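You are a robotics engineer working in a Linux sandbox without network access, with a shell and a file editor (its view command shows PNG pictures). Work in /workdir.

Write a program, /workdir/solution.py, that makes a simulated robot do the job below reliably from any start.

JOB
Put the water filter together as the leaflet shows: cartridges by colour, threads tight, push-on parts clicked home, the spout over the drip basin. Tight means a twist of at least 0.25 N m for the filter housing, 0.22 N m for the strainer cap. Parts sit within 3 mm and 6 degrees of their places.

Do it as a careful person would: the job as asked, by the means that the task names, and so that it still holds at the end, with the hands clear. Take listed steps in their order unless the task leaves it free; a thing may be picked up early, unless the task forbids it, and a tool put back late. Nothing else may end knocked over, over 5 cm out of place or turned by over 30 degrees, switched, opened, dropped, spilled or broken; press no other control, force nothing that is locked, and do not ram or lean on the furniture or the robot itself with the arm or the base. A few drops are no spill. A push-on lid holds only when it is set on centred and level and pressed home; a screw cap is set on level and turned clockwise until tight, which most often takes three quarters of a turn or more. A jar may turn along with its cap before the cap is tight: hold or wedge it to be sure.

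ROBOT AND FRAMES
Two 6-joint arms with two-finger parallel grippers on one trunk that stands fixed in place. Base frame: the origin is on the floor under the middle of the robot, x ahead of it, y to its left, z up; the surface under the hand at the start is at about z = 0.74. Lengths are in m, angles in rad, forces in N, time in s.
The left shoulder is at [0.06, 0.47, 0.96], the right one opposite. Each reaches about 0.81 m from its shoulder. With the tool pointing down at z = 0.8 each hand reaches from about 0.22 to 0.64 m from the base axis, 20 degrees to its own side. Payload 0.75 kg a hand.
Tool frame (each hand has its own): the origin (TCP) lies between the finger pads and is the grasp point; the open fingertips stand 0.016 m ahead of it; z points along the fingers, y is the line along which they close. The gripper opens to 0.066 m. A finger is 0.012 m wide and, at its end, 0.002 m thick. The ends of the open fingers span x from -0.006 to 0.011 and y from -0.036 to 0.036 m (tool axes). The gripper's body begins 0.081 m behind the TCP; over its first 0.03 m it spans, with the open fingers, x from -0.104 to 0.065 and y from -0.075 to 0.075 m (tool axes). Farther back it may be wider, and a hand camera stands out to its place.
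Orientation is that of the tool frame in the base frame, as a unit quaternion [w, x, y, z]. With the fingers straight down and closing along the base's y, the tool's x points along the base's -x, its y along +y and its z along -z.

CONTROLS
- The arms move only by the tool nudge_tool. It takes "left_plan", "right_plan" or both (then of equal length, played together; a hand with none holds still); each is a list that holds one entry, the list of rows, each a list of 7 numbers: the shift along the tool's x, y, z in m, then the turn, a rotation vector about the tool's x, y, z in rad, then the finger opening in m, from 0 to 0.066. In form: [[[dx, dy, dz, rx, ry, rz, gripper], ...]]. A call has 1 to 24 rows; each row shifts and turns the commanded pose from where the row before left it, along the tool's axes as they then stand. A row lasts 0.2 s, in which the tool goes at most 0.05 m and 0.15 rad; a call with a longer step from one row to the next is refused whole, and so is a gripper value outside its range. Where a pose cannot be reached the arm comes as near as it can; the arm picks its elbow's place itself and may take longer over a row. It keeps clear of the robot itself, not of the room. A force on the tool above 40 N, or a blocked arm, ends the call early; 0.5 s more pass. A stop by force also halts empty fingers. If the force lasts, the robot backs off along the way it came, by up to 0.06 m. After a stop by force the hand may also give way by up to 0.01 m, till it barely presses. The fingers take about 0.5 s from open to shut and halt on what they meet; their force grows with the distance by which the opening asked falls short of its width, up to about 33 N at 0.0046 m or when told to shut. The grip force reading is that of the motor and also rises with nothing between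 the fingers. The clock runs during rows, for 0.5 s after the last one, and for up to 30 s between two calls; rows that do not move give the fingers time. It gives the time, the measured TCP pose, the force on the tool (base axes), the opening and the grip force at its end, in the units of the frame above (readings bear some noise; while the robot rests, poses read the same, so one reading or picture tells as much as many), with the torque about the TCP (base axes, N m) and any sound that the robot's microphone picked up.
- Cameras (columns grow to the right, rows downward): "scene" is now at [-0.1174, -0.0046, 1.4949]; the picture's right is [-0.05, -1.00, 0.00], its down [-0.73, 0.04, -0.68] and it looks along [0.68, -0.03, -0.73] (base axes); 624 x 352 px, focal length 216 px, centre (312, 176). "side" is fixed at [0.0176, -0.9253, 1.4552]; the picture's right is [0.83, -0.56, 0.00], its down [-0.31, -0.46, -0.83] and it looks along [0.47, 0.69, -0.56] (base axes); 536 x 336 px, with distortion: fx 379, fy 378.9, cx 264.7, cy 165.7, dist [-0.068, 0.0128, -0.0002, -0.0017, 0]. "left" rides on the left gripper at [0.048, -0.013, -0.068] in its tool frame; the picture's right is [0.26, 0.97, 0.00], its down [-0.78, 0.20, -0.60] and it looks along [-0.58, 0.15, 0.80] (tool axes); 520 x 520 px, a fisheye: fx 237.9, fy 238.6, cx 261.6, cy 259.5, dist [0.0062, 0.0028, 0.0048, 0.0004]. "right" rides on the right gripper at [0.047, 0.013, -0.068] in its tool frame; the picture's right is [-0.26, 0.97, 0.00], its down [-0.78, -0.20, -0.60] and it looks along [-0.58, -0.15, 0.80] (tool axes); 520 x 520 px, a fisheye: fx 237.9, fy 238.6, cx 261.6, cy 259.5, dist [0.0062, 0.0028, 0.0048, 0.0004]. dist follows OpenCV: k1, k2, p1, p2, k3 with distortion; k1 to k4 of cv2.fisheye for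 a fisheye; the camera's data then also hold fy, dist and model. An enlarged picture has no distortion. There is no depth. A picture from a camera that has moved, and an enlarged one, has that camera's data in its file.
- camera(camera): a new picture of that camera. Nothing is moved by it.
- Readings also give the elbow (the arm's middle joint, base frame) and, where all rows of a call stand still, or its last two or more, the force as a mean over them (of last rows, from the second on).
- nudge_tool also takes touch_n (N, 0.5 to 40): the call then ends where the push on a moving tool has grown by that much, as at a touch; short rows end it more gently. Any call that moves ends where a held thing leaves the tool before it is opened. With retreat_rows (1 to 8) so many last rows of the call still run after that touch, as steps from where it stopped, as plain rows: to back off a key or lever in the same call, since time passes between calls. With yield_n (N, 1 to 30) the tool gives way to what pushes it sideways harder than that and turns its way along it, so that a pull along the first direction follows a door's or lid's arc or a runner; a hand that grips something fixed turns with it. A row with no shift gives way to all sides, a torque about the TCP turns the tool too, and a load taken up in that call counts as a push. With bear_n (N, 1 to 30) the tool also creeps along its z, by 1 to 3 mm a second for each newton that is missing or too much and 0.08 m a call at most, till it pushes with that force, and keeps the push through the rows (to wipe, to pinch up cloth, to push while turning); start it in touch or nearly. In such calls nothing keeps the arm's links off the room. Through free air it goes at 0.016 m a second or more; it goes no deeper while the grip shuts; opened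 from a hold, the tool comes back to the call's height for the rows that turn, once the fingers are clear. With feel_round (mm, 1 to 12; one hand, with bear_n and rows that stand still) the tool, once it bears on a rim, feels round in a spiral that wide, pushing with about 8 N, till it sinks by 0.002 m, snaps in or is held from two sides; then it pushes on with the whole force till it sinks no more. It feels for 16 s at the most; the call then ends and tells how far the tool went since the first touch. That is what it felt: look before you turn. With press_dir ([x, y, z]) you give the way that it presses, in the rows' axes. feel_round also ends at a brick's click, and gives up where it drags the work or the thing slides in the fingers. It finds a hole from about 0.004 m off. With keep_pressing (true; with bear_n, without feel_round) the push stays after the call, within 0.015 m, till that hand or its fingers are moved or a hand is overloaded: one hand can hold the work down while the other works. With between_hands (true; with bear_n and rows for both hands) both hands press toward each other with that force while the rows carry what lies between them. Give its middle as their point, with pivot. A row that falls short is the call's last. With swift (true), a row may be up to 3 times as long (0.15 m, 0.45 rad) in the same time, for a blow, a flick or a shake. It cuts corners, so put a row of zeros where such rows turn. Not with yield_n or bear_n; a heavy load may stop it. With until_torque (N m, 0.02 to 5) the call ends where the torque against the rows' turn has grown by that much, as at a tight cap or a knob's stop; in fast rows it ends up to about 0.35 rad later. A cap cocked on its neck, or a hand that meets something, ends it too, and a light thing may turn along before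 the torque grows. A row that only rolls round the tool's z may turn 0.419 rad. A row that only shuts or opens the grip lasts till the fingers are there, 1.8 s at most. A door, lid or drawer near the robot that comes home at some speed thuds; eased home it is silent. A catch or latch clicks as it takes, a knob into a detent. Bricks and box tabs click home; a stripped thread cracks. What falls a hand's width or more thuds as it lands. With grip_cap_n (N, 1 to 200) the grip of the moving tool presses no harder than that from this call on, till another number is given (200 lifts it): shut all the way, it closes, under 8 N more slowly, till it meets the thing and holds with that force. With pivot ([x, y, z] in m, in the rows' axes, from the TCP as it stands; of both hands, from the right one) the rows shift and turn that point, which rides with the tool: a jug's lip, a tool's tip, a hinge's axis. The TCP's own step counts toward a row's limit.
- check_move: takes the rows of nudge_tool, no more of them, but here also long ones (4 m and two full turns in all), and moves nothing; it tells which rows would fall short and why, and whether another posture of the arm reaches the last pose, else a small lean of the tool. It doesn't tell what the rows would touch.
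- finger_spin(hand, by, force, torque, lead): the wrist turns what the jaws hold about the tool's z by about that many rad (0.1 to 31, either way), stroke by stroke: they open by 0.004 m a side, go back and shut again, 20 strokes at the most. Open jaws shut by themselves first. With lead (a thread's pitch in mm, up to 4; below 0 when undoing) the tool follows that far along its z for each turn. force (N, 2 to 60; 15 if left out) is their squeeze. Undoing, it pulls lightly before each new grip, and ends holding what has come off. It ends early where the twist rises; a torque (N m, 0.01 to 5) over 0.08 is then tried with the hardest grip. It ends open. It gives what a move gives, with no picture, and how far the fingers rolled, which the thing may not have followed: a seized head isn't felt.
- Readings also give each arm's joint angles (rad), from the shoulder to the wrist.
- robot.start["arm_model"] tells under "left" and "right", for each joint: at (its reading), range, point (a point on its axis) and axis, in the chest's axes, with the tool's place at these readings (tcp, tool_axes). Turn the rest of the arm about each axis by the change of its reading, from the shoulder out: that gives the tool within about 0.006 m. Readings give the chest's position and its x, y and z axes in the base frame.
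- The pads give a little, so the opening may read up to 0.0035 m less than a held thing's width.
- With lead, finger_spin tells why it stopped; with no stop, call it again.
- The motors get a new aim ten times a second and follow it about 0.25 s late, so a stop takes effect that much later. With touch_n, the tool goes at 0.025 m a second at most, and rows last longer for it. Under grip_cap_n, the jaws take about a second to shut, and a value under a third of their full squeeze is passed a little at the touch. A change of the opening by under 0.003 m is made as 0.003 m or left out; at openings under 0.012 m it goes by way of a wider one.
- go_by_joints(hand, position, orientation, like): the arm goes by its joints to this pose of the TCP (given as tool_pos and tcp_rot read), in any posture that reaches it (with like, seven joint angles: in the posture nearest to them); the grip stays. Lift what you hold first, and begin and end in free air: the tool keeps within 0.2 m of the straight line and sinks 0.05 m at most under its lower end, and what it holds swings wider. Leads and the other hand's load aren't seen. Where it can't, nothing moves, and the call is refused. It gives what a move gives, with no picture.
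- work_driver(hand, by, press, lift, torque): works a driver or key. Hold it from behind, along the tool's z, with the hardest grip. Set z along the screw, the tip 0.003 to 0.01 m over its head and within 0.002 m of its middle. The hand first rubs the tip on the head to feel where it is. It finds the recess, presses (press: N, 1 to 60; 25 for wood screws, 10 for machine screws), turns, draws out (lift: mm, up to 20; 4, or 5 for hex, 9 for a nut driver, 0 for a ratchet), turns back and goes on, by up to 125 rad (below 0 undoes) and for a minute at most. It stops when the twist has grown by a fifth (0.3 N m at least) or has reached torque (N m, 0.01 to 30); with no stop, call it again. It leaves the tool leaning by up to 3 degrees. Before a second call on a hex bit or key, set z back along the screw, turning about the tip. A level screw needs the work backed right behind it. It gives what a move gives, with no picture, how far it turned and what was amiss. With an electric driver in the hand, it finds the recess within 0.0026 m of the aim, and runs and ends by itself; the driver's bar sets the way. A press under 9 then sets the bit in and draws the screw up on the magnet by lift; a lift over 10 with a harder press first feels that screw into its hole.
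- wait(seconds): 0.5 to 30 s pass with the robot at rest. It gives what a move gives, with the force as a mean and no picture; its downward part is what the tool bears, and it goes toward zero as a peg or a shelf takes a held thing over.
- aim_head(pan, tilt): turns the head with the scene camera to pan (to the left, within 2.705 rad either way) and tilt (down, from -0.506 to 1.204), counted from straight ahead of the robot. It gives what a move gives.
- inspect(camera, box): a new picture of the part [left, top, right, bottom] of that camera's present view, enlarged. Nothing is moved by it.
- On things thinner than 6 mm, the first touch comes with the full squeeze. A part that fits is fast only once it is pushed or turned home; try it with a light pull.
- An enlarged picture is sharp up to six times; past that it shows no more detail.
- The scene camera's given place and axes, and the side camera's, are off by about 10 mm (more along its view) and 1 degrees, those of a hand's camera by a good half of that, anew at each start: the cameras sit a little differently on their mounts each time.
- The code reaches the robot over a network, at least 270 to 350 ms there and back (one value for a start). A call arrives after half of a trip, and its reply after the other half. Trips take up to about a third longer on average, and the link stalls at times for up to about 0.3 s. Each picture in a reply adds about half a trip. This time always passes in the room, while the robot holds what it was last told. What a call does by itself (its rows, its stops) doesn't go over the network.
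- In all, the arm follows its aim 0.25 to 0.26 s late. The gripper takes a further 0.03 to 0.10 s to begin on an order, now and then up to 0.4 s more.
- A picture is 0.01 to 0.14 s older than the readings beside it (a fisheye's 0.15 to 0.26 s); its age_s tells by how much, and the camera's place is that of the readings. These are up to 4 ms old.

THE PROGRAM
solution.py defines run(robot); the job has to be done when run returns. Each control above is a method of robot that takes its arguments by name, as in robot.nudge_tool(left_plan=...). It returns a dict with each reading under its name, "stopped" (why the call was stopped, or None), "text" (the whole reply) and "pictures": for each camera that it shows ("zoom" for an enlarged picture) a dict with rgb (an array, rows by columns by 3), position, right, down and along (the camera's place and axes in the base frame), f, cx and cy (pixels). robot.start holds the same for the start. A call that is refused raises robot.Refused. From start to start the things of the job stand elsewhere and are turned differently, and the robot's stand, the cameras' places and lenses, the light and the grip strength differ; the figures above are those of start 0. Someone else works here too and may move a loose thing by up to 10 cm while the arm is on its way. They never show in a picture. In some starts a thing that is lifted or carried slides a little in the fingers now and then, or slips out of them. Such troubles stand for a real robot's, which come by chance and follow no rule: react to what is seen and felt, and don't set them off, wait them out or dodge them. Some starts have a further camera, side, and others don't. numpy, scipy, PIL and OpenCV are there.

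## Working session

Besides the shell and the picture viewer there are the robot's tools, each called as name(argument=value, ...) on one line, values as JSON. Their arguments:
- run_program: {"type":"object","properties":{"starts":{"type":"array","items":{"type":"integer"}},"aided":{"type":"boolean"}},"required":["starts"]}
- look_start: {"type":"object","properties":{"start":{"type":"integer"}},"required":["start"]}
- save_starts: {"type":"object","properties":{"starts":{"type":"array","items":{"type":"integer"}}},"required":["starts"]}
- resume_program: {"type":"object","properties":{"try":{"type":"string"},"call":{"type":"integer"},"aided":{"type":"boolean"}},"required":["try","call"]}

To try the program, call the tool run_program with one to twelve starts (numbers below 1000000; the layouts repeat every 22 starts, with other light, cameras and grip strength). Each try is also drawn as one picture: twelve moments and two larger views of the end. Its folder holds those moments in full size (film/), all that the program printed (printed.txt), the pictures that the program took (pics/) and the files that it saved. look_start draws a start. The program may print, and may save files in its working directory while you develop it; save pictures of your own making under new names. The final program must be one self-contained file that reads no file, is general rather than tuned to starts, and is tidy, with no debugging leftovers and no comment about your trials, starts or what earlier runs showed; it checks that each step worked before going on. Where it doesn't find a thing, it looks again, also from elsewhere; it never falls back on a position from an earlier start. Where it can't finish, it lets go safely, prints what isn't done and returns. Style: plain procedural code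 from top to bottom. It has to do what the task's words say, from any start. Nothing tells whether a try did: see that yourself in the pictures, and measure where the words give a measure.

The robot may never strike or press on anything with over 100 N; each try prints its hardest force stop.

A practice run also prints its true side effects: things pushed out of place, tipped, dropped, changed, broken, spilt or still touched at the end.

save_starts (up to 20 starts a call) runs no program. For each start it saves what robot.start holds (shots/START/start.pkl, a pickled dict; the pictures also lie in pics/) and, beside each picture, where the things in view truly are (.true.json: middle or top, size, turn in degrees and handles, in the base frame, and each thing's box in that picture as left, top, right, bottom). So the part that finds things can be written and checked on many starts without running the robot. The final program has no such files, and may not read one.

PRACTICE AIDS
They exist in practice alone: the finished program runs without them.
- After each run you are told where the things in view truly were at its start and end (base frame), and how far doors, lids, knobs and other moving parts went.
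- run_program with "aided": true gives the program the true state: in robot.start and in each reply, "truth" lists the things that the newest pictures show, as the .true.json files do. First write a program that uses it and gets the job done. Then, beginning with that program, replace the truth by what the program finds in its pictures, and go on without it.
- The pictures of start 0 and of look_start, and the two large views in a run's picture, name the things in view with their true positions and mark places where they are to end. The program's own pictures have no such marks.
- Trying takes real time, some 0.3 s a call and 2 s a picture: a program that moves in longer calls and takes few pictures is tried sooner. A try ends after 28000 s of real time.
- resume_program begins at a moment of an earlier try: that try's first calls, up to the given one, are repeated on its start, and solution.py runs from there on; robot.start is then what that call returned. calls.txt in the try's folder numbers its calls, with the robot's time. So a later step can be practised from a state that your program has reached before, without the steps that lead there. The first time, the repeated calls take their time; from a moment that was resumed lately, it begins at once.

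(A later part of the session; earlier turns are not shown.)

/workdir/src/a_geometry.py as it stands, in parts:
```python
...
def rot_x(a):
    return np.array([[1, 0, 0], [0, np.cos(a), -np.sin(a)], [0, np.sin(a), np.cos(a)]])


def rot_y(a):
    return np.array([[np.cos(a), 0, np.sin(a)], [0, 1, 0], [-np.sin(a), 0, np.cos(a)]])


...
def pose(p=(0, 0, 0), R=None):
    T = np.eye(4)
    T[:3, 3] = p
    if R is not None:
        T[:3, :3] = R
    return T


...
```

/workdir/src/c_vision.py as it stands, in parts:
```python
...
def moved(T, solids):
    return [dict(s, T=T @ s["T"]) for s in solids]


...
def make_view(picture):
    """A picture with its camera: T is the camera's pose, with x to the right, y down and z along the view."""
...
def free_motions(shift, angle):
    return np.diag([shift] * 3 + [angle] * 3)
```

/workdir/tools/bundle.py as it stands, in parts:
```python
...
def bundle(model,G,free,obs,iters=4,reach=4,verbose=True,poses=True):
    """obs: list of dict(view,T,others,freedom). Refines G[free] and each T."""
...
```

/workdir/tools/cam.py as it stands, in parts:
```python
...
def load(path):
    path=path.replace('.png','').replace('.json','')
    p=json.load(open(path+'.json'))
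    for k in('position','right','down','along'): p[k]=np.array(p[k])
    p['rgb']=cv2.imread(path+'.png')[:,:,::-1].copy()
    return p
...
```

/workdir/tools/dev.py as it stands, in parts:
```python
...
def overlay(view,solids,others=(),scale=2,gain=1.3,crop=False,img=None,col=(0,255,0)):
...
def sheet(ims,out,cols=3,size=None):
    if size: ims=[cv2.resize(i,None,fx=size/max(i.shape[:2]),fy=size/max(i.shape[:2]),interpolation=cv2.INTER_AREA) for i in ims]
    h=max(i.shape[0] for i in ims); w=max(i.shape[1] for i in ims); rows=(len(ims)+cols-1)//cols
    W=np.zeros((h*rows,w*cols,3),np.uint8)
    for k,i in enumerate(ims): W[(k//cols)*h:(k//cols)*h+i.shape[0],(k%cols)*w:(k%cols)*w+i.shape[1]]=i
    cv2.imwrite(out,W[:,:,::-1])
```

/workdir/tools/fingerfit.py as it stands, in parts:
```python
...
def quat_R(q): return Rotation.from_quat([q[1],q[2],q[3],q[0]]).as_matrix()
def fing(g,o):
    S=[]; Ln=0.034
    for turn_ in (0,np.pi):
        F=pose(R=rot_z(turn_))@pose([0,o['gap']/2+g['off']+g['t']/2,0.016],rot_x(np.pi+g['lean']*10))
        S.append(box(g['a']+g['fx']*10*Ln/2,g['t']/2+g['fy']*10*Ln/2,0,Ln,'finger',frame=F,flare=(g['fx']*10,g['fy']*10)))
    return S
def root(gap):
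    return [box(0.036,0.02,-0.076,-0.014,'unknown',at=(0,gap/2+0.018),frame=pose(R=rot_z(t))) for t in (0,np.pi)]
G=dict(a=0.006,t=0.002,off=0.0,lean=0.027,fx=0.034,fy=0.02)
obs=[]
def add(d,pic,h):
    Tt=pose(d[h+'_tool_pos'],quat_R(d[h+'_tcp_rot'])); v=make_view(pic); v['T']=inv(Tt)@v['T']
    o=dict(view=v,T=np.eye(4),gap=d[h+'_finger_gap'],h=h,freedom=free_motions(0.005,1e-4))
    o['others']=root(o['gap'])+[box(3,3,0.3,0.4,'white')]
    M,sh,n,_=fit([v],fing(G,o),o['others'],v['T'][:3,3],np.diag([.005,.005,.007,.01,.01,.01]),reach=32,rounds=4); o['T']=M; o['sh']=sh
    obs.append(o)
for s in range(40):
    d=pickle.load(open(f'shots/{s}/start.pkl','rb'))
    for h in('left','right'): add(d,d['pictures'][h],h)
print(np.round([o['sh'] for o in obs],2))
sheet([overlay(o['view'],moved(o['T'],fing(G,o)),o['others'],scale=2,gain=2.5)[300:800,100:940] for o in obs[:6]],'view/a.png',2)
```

View /workdir/view/a.png

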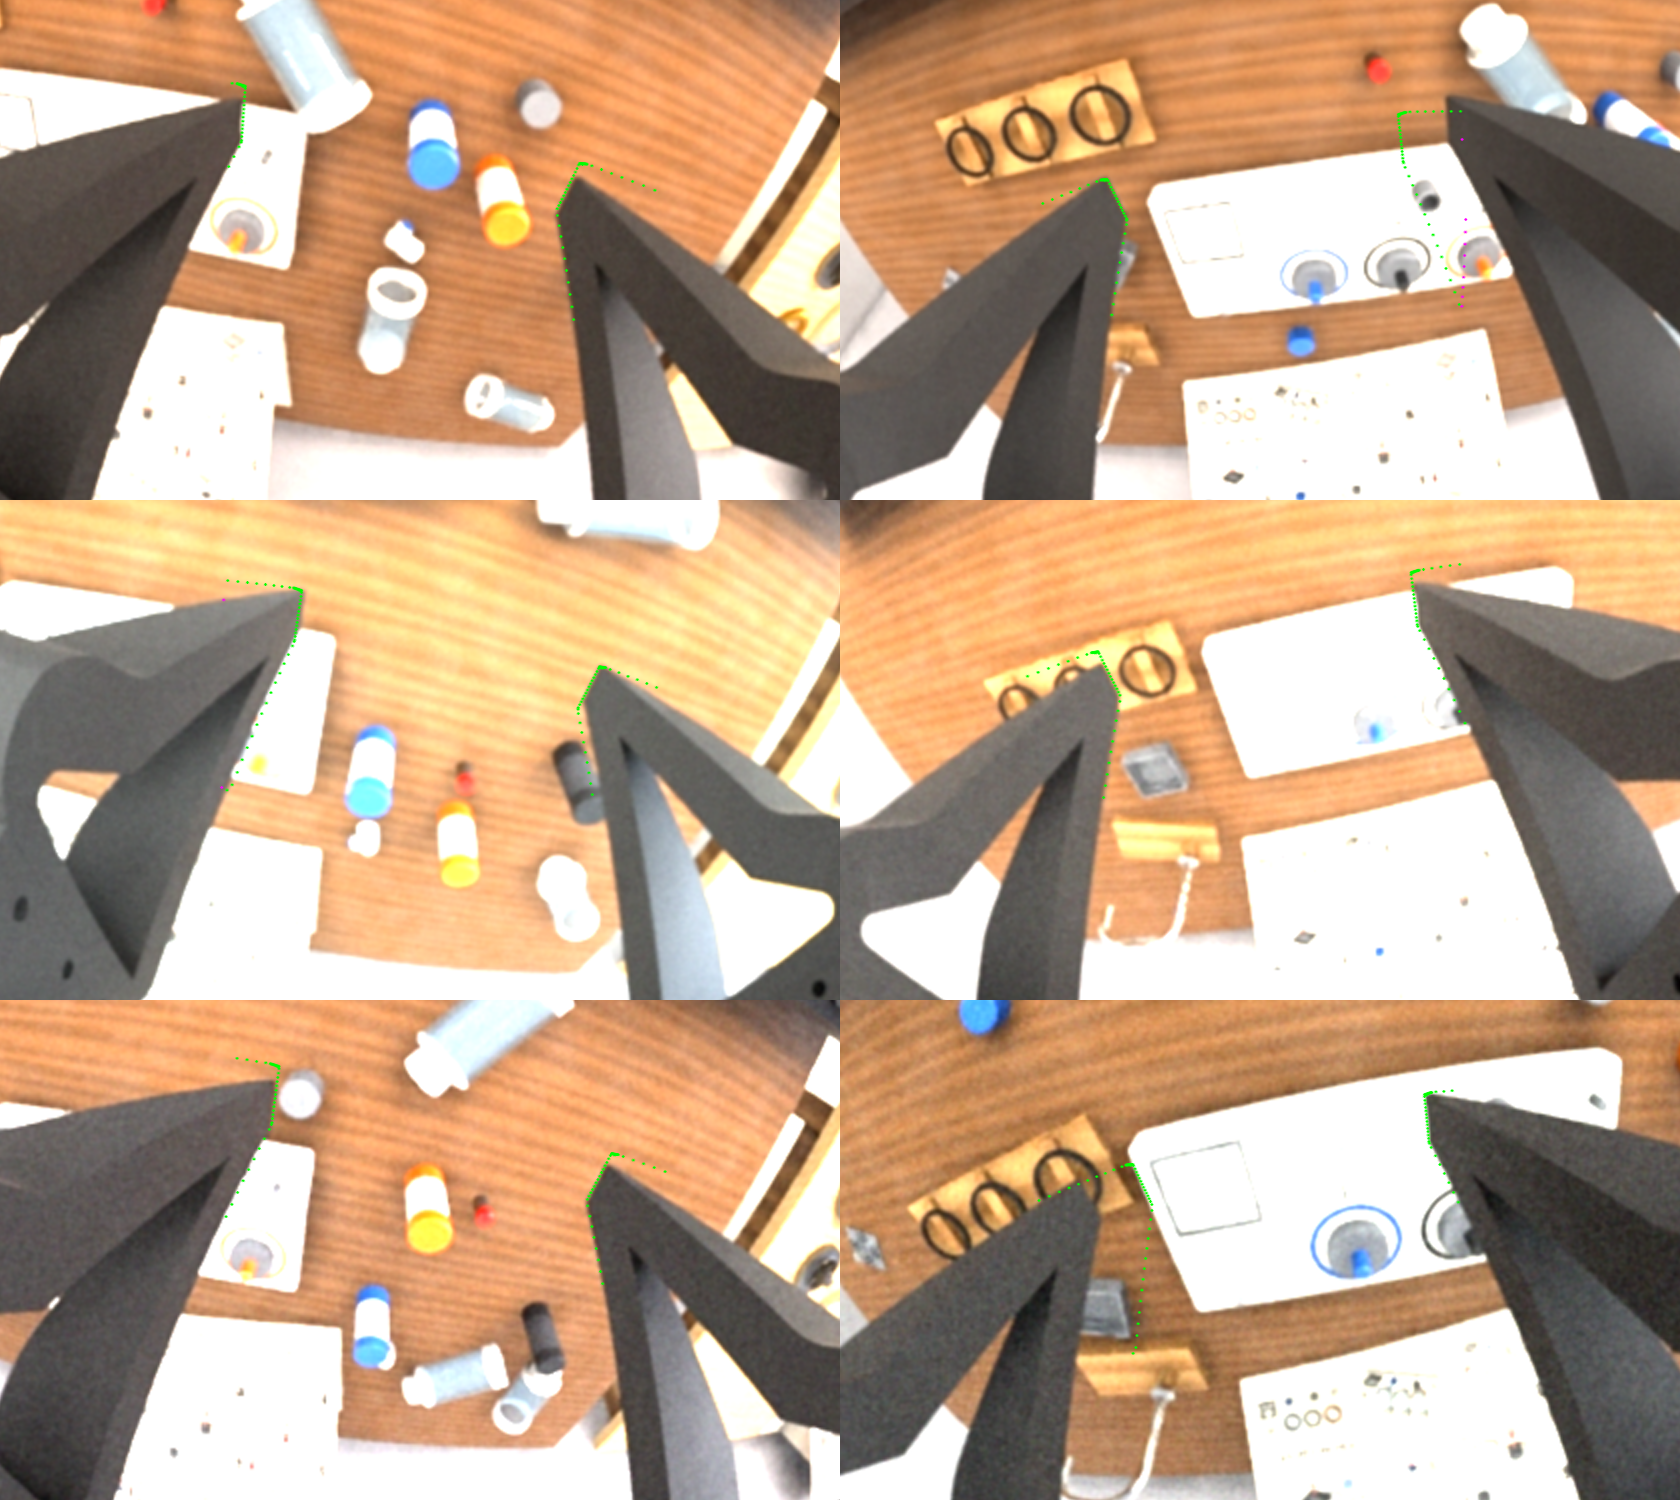

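```bash
cd /workdir; python3 - <<'E'
s=open('tools/fingerfit.py').read()
s=s[:s.index("def fing")]+'''def fing(g,o):
    S=[]; Ln=0.03
    for side in (1,-1):
        F=pose([0,side*(o['gap']/2+g['off']+g['t']/2),0.016],rot_x(np.pi+side*g['lean']*10)@rot_y(-g['skew']*10))
        S.append(box(g['a']+g['fx']*10*Ln/2,g['t']/2+g['fy']*10*Ln/2,0,Ln,'finger',frame=F,flare=(g['fx']*10,g['fy']*10)))
    return S
def root(gap):
    return [box(0.04,0.035,-0.076,-0.009,'unknown',at=(-0.012,s*(gap/2+0.03))) for s in (1,-1)]
G=dict(a=0.005,t=0.001,off=0.0,lean=0.027,fx=0.02,fy=0.018,skew=0.014)
def add(d,pic,h):
    Tt=pose(d[h+'_tool_pos'],quat_R(d[h+'_tcp_rot'])); v=make_view(pic); v['T']=inv(Tt)@v['T']
    o=dict(view=v,T=np.eye(4),gap=d[h+'_finger_gap'],h=h,freedom=free_motions(0.005,1e-4))
    o['others']=root(o['gap'])+[box(3,3,0.3,0.4,'white')]
    r=max((fit([v],moved(pose([0,dy,0]),fing(G,o)),o['others'],v['T'][:3,3],np.diag([.005,.005,.007,.002,.002,.002]),reach=32,rounds=4)+(dy,) for dy in(-0.006,0,0.006)),key=lambda r:r[1])
    o['T']=r[0]@pose([0,r[-1],0]); o['sh']=r[1]
    return o
for it in range(3):
    obs=[]
    for s in range(40):
        d=pickle.load(open(f'shots/{s}/start.pkl','rb'))
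        for h in('left','right'): obs.append(add(d,d['pictures'][h],h))
    print(np.round([o['sh'] for o in obs],2))
    for o in obs: o['others']=moved(o['T'],o['others'])
    bundle(fing,G,['a','t','lean','fx','fy','skew'],obs,iters=4,reach=8)
    for h in('left','right'):
        P=np.array([o['T'][:3,3] for o in obs if o['h']==h]); print(h,P.mean(0)*1e3,P.std(0)*1e3)
sheet([overlay(o['view'],moved(o['T'],fing(G,o)),o['others'],scale=2,gain=2.5)[330:730,150:940] for o in obs[:6]],'view/a.png',2)
'''
open('tools/fingerfit.py','w').write(s)
E
time python3 tools/fingerfit.py | tail -12
```

```text
left [3.0546 0.7162 0.6867] [4.485  3.2618 4.9163]
right [3.1771 0.0623 0.3536] [3.1238 3.7271 4.9022]
[0.94 0.84 0.65 0.84 0.75 0.53 0.85 0.85 0.79 0.69 0.09 0.83 0.75 0.57 0.89 0.8  0.3  0.51 0.91 0.74 0.86 0.8  0.63 0.77 0.95 0.7  0.86 0.93 0.79 0.74 0.74 0.86 0.91 0.74 0.94 0.74 0.87 0.83 0.83
 0.88 0.91 0.86 0.45 0.81 0.93 0.67 0.8  0.37 0.81 0.86 0.88 0.69 0.63 0.28 0.54 0.78 0.72 0.8  0.82 0.77 0.83 0.76 0.94 0.78 0.77 0.68 0.74 0.84 0.87 0.76 0.42 0.88 0.88 0.77 0.89 0.83 0.37 0.77
 0.84 0.81]
rms 0.6675299613781431 max step mm 3.081519146683496
rms 0.43860828761194953 max step mm 1.4300793258585653
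rms 0.36734708923402104 max step mm 1.1154189189061774
rms 0.32804158149919554 max step mm 0.3831892724665746
{'a': 0.00508, 't': 0.00022, 'lean': 0.00662, 'fx': 0.0316, 'fy': -0.00055, 'skew': 0.0005}
left [3.0715 0.7081 0.6365] [4.31   3.2419 4.8195]
right [3.3176 0.1929 0.3326] [2.8492 3.7298 4.8009]
real	0m36.299s
user	0m35.511s
sys	0m0.335s
```

View /workdir/view/a.png

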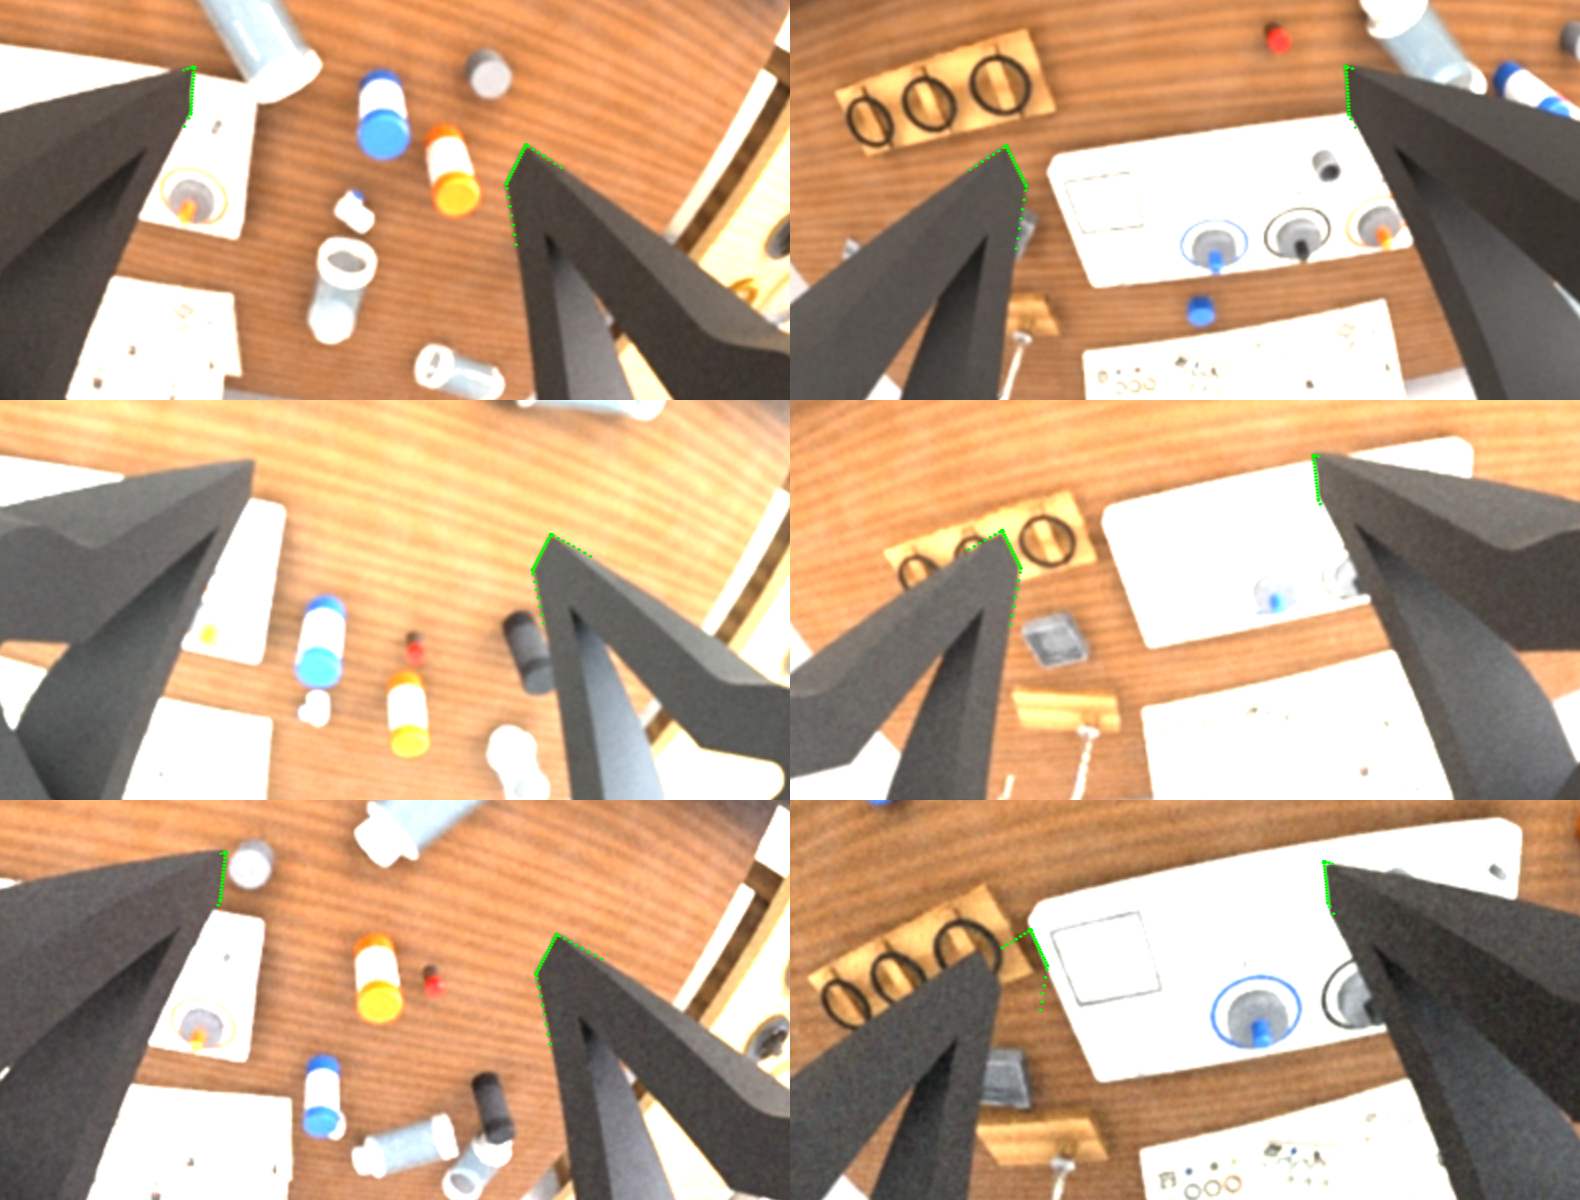

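```bash
cd /workdir; python3 - <<'E'
s=open('tools/fingerfit.py').read()
s=s[:s.index("def fing")]+'''def fing(g,o):
    S=[]; Ln=0.028
    for side in (1,-1):
        F=pose([0.0033,side*(o['gap']/2+g['off']+g['t']/2),0.016],rot_x(np.pi+side*g['lean']*10)@rot_y(-g['skew']*10))
        S.append(box(g['a']+g['fx']*10*Ln/2,g['t']/2+g['fy']*10*Ln/2,0,Ln,'finger',frame=F,flare=(g['fx']*10,g['fy']*10)))
    return S
def root(gap):
    return [box(0.023,0.012,0.026,0.09,'finger',frame=pose([0.0033,s*gap/2,0.016],rot_x(np.pi+s*0.28)),flare=(0.3,0.22)) for s in (1,-1)]
G=dict(a=0.0051,t=0.0003,off=0.0,lean=0.0066,fx=0.0316,fy=0.0001,skew=0.0)
def add(d,pic,h):
    Tt=pose(d[h+'_tool_pos'],quat_R(d[h+'_tcp_rot'])); v=make_view(pic); v['T']=inv(Tt)@v['T']
    o=dict(view=v,T=np.eye(4),gap=d[h+'_finger_gap'],h=h,freedom=free_motions(0.005,1e-4))
    o['others']=[box(3,3,0.3,0.4,'white')]
    r=max((fit([v],moved(pose(0.005*v['T'][:3,:3]@[dx,dy,0]),fing(G,o)+root(o['gap'])[:0]),o['others'],v['T'][:3,3],np.diag([.005,.005,.007,.002,.002,.002]),reach=24,rounds=3)+(0.005*v['T'][:3,:3]@[dx,dy,0],) for dx in(-1,1) for dy in (-1,1)),key=lambda r:r[1])
    o['T']=r[0]@pose(r[-1]); o['sh']=r[1]
    return o
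for it in range(2):
    obs=[]
    for s in range(40):
        d=pickle.load(open(f'shots/{s}/start.pkl','rb'))
        for h in('left','right'): obs.append(add(d,d['pictures'][h],h))
    print(np.round([o['sh'] for o in obs],2))
    for o in obs: o['others']=o['others']+moved(o['T'],root(o['gap']))
    bundle(fing,G,['a','lean','fx','fy','skew'],obs,iters=4,reach=8)
    for h in('left','right'):
        P=np.array([o['T'][:3,3] for o in obs if o['h']==h]); print(h,P.mean(0)*1e3,P.std(0)*1e3)
ims=[]
for s in(0,1,8):
    L=pickle.load(open(f'runs/007_start{s}/log.pkl','rb'))
    for i in(3,5,8,12,18,19,39,40):
        d=L[i]; h='right' if i<21 else 'left'; o=add(d,list(d['pics'].values())[0],h); print(s,h,o['gap'],round(o['sh'],2),o['T'][:3,3]*1e3)
        if s==0 and i in(3,18,19,40): ims.append(overlay(o['view'],moved(o['T'],fing(G,o)+root(o['gap'])),o['others'],scale=1.5,gain=2))
sheet(ims,'view/a.png',2)
'''
open('tools/fingerfit.py','w').write(s)
E
time python3 tools/fingerfit.py | tail -35
```

```text
right [ 0.3944 -0.1648  0.712 ] [3.6416 3.8413 4.9879]
[0.87 0.84 0.86 0.84 0.72 0.71 0.8  0.84 0.78 0.66 0.69 0.77 0.92 0.66 0.87 0.8  0.44 0.72 0.92 0.81 0.84 0.77 0.8  0.77 0.89 0.83 0.84 0.82 0.86 0.79 0.85 0.83 0.87 0.69 0.87 0.86 0.84 0.85 0.9
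 0.84 0.9  0.84 0.87 0.84 0.9  0.83 0.79 0.82 0.77 0.81 0.84 0.81 0.59 0.71 0.61 0.85 0.92 0.8  0.6  0.72 0.92 0.8  0.9  0.77 0.8  0.76 0.76 0.8  0.84 0.81 0.85 0.86 0.88 0.75 0.89 0.78 0.75 0.71
 0.85 0.77]
rms 0.5459454249970852 max step mm 0.7473215690763121
rms 0.42366073028598245 max step mm 2.144749483501025
rms 0.36306152337559705 max step mm 2.6836226991021666
rms 0.33387162926558484 max step mm 8.460899748333032
{'a': 0.00515, 'lean': 0.02324, 'fx': 0.03812, 'fy': -0.00869, 'skew': 2e-05}
left [0.6954 0.0786 0.6513] [5.6704 3.5309 5.3652]
right [-0.0125 -0.0948  1.0895] [3.6026 3.8512 4.8899]
0 right 0.066 0.84 [ 1.0622  4.4752 -6.4212]
0 right 0.066 0.69 [-2.2527  1.3859 -1.2103]
0 right 0.066 0.87 [ 0.6491  5.0729 -6.1656]
0 right 0.066 0.83 [ 0.7995  3.9518 -6.9989]
0 right 0.0399 0.92 [ 2.455   3.2644 -6.3385]
0 right 0.0201 0.94 [ 2.0335  3.232  -5.5336]
0 left 0.066 0.89 [ 0.0064 -4.2657 -4.0007]
0 left 0.066 0.9 [ 0.0667 -4.134  -4.3377]
1 right 0.066 0.84 [ 0.6462 -1.8105  1.6499]
1 right 0.066 0.84 [0.4357 0.1267 1.4144]
1 right 0.066 0.88 [ 1.1052 -0.0855  2.7261]
1 right 0.066 0.86 [ 1.4969 -0.68    1.6117]
1 right 0.04 0.92 [ 1.2516 -1.6513  1.9086]
1 right 0.02 0.94 [ 1.2339 -1.5278  2.1087]
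1 left 0.0657 0.92 [-0.6362  5.738   5.6002]
1 left 0.0657 0.9 [-0.6789  5.8165  5.6528]
8 right 0.0659 0.92 [-0.4588  4.1978  6.2103]
8 right 0.0659 0.81 [-0.4547  4.6693  6.0355]
8 right 0.0659 0.74 [-2.6241  2.6734 10.4098]
8 right 0.0659 0.86 [-0.1251  3.5775  6.3623]
8 right 0.04 0.94 [-0.2342  4.0157  6.1527]
8 right 0.02 0.94 [-0.0686  3.8328  6.3614]
8 left 0.0659 0.43 [4.7484 0.8421 0.9489]
8 left 0.0659 0.49 [8.0128 1.0421 0.379 ]
real	0m29.555s
user	0m28.882s
sys	0m0.385s
```

View /workdir/view/a.png

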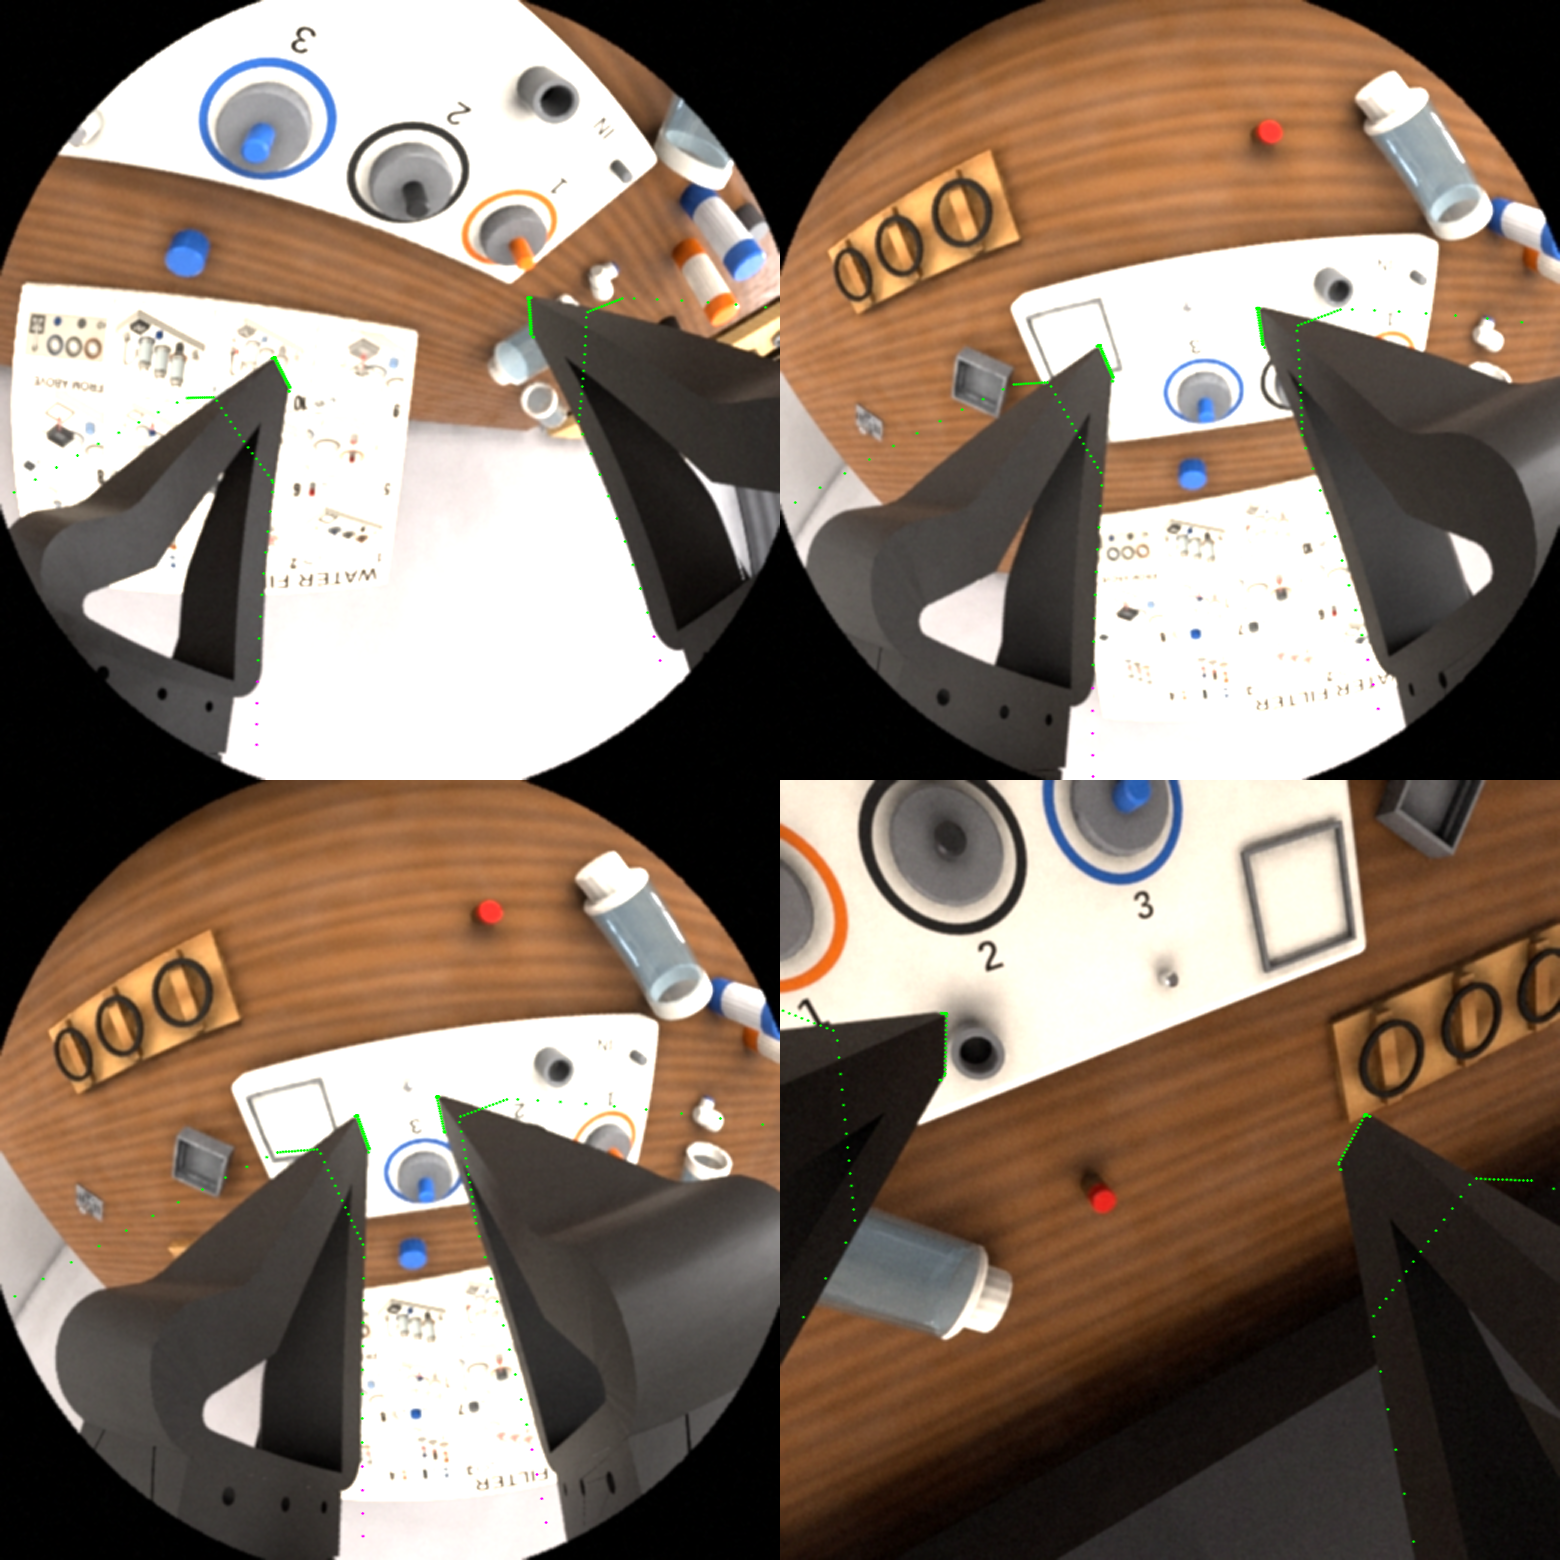

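```bash
cd /workdir; sed -i "s/\['a','lean','fx','fy','skew'\]/['a','lean','fx']/; s/for it in range(2):/for it in range(1):/; s/fing(G,o)+root(o\['gap'\])),o\['others'\],scale/fing(G,o)),o['others'],scale/" tools/fingerfit.py; python3 tools/fingerfit.py | tail -28
```

```text
rms 0.437697852883988 max step mm 0.027357480751247432
{'a': 0.00518, 'lean': 0.00851, 'fx': 0.03195}
left [0.8756 0.0006 0.1051] [5.5427 3.5435 5.4711]
right [ 0.2397 -0.0973  0.7456] [3.6551 3.8393 4.9708]
0 right 0.066 0.62 [ 1.1809  4.6158 -6.4055]
0 right 0.066 0.58 [ 1.2404  4.7929 -7.2262]
0 right 0.066 0.55 [ 0.7009  5.2819 -5.9826]
0 right 0.066 0.59 [ 0.8466  4.089  -6.8547]
0 right 0.0399 0.67 [ 2.7432  3.3584 -6.3927]
0 right 0.0201 0.63 [ 2.623   3.2359 -5.2524]
0 left 0.066 0.58 [ 0.246  -4.1979 -3.917 ]
0 left 0.066 0.38 [-1.1778 -4.9384  0.0046]
1 right 0.066 0.57 [ 0.6735 -1.5984  1.2159]
1 right 0.066 0.58 [0.2377 0.2594 1.0323]
1 right 0.066 0.57 [1.2909 0.0995 2.4829]
1 right 0.066 0.58 [ 1.8491 -0.4787  1.6665]
1 right 0.04 0.65 [ 1.3495 -1.4485  1.5548]
1 right 0.02 0.65 [ 1.8789 -1.3152  1.3175]
1 left 0.0657 0.48 [-0.4268  5.5781  5.3526]
1 left 0.0657 0.4 [0.3279 5.7346 5.4754]
8 right 0.0659 0.65 [-0.484   4.318   5.9825]
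8 right 0.0659 0.64 [-0.5303  4.7878  5.7318]
8 right 0.0659 0.62 [-0.5762  4.7157  6.0714]
8 right 0.0659 0.66 [-0.0066  3.6839  6.2335]
8 right 0.04 0.68 [0.0524 4.1314 6.0239]
8 right 0.02 0.67 [0.3105 3.8326 6.0895]
8 left 0.0659 0.33 [ 6.656  -0.4613  7.5488]
8 left 0.0659 0.29 [ 9.65    1.2923 -1.0332]
```

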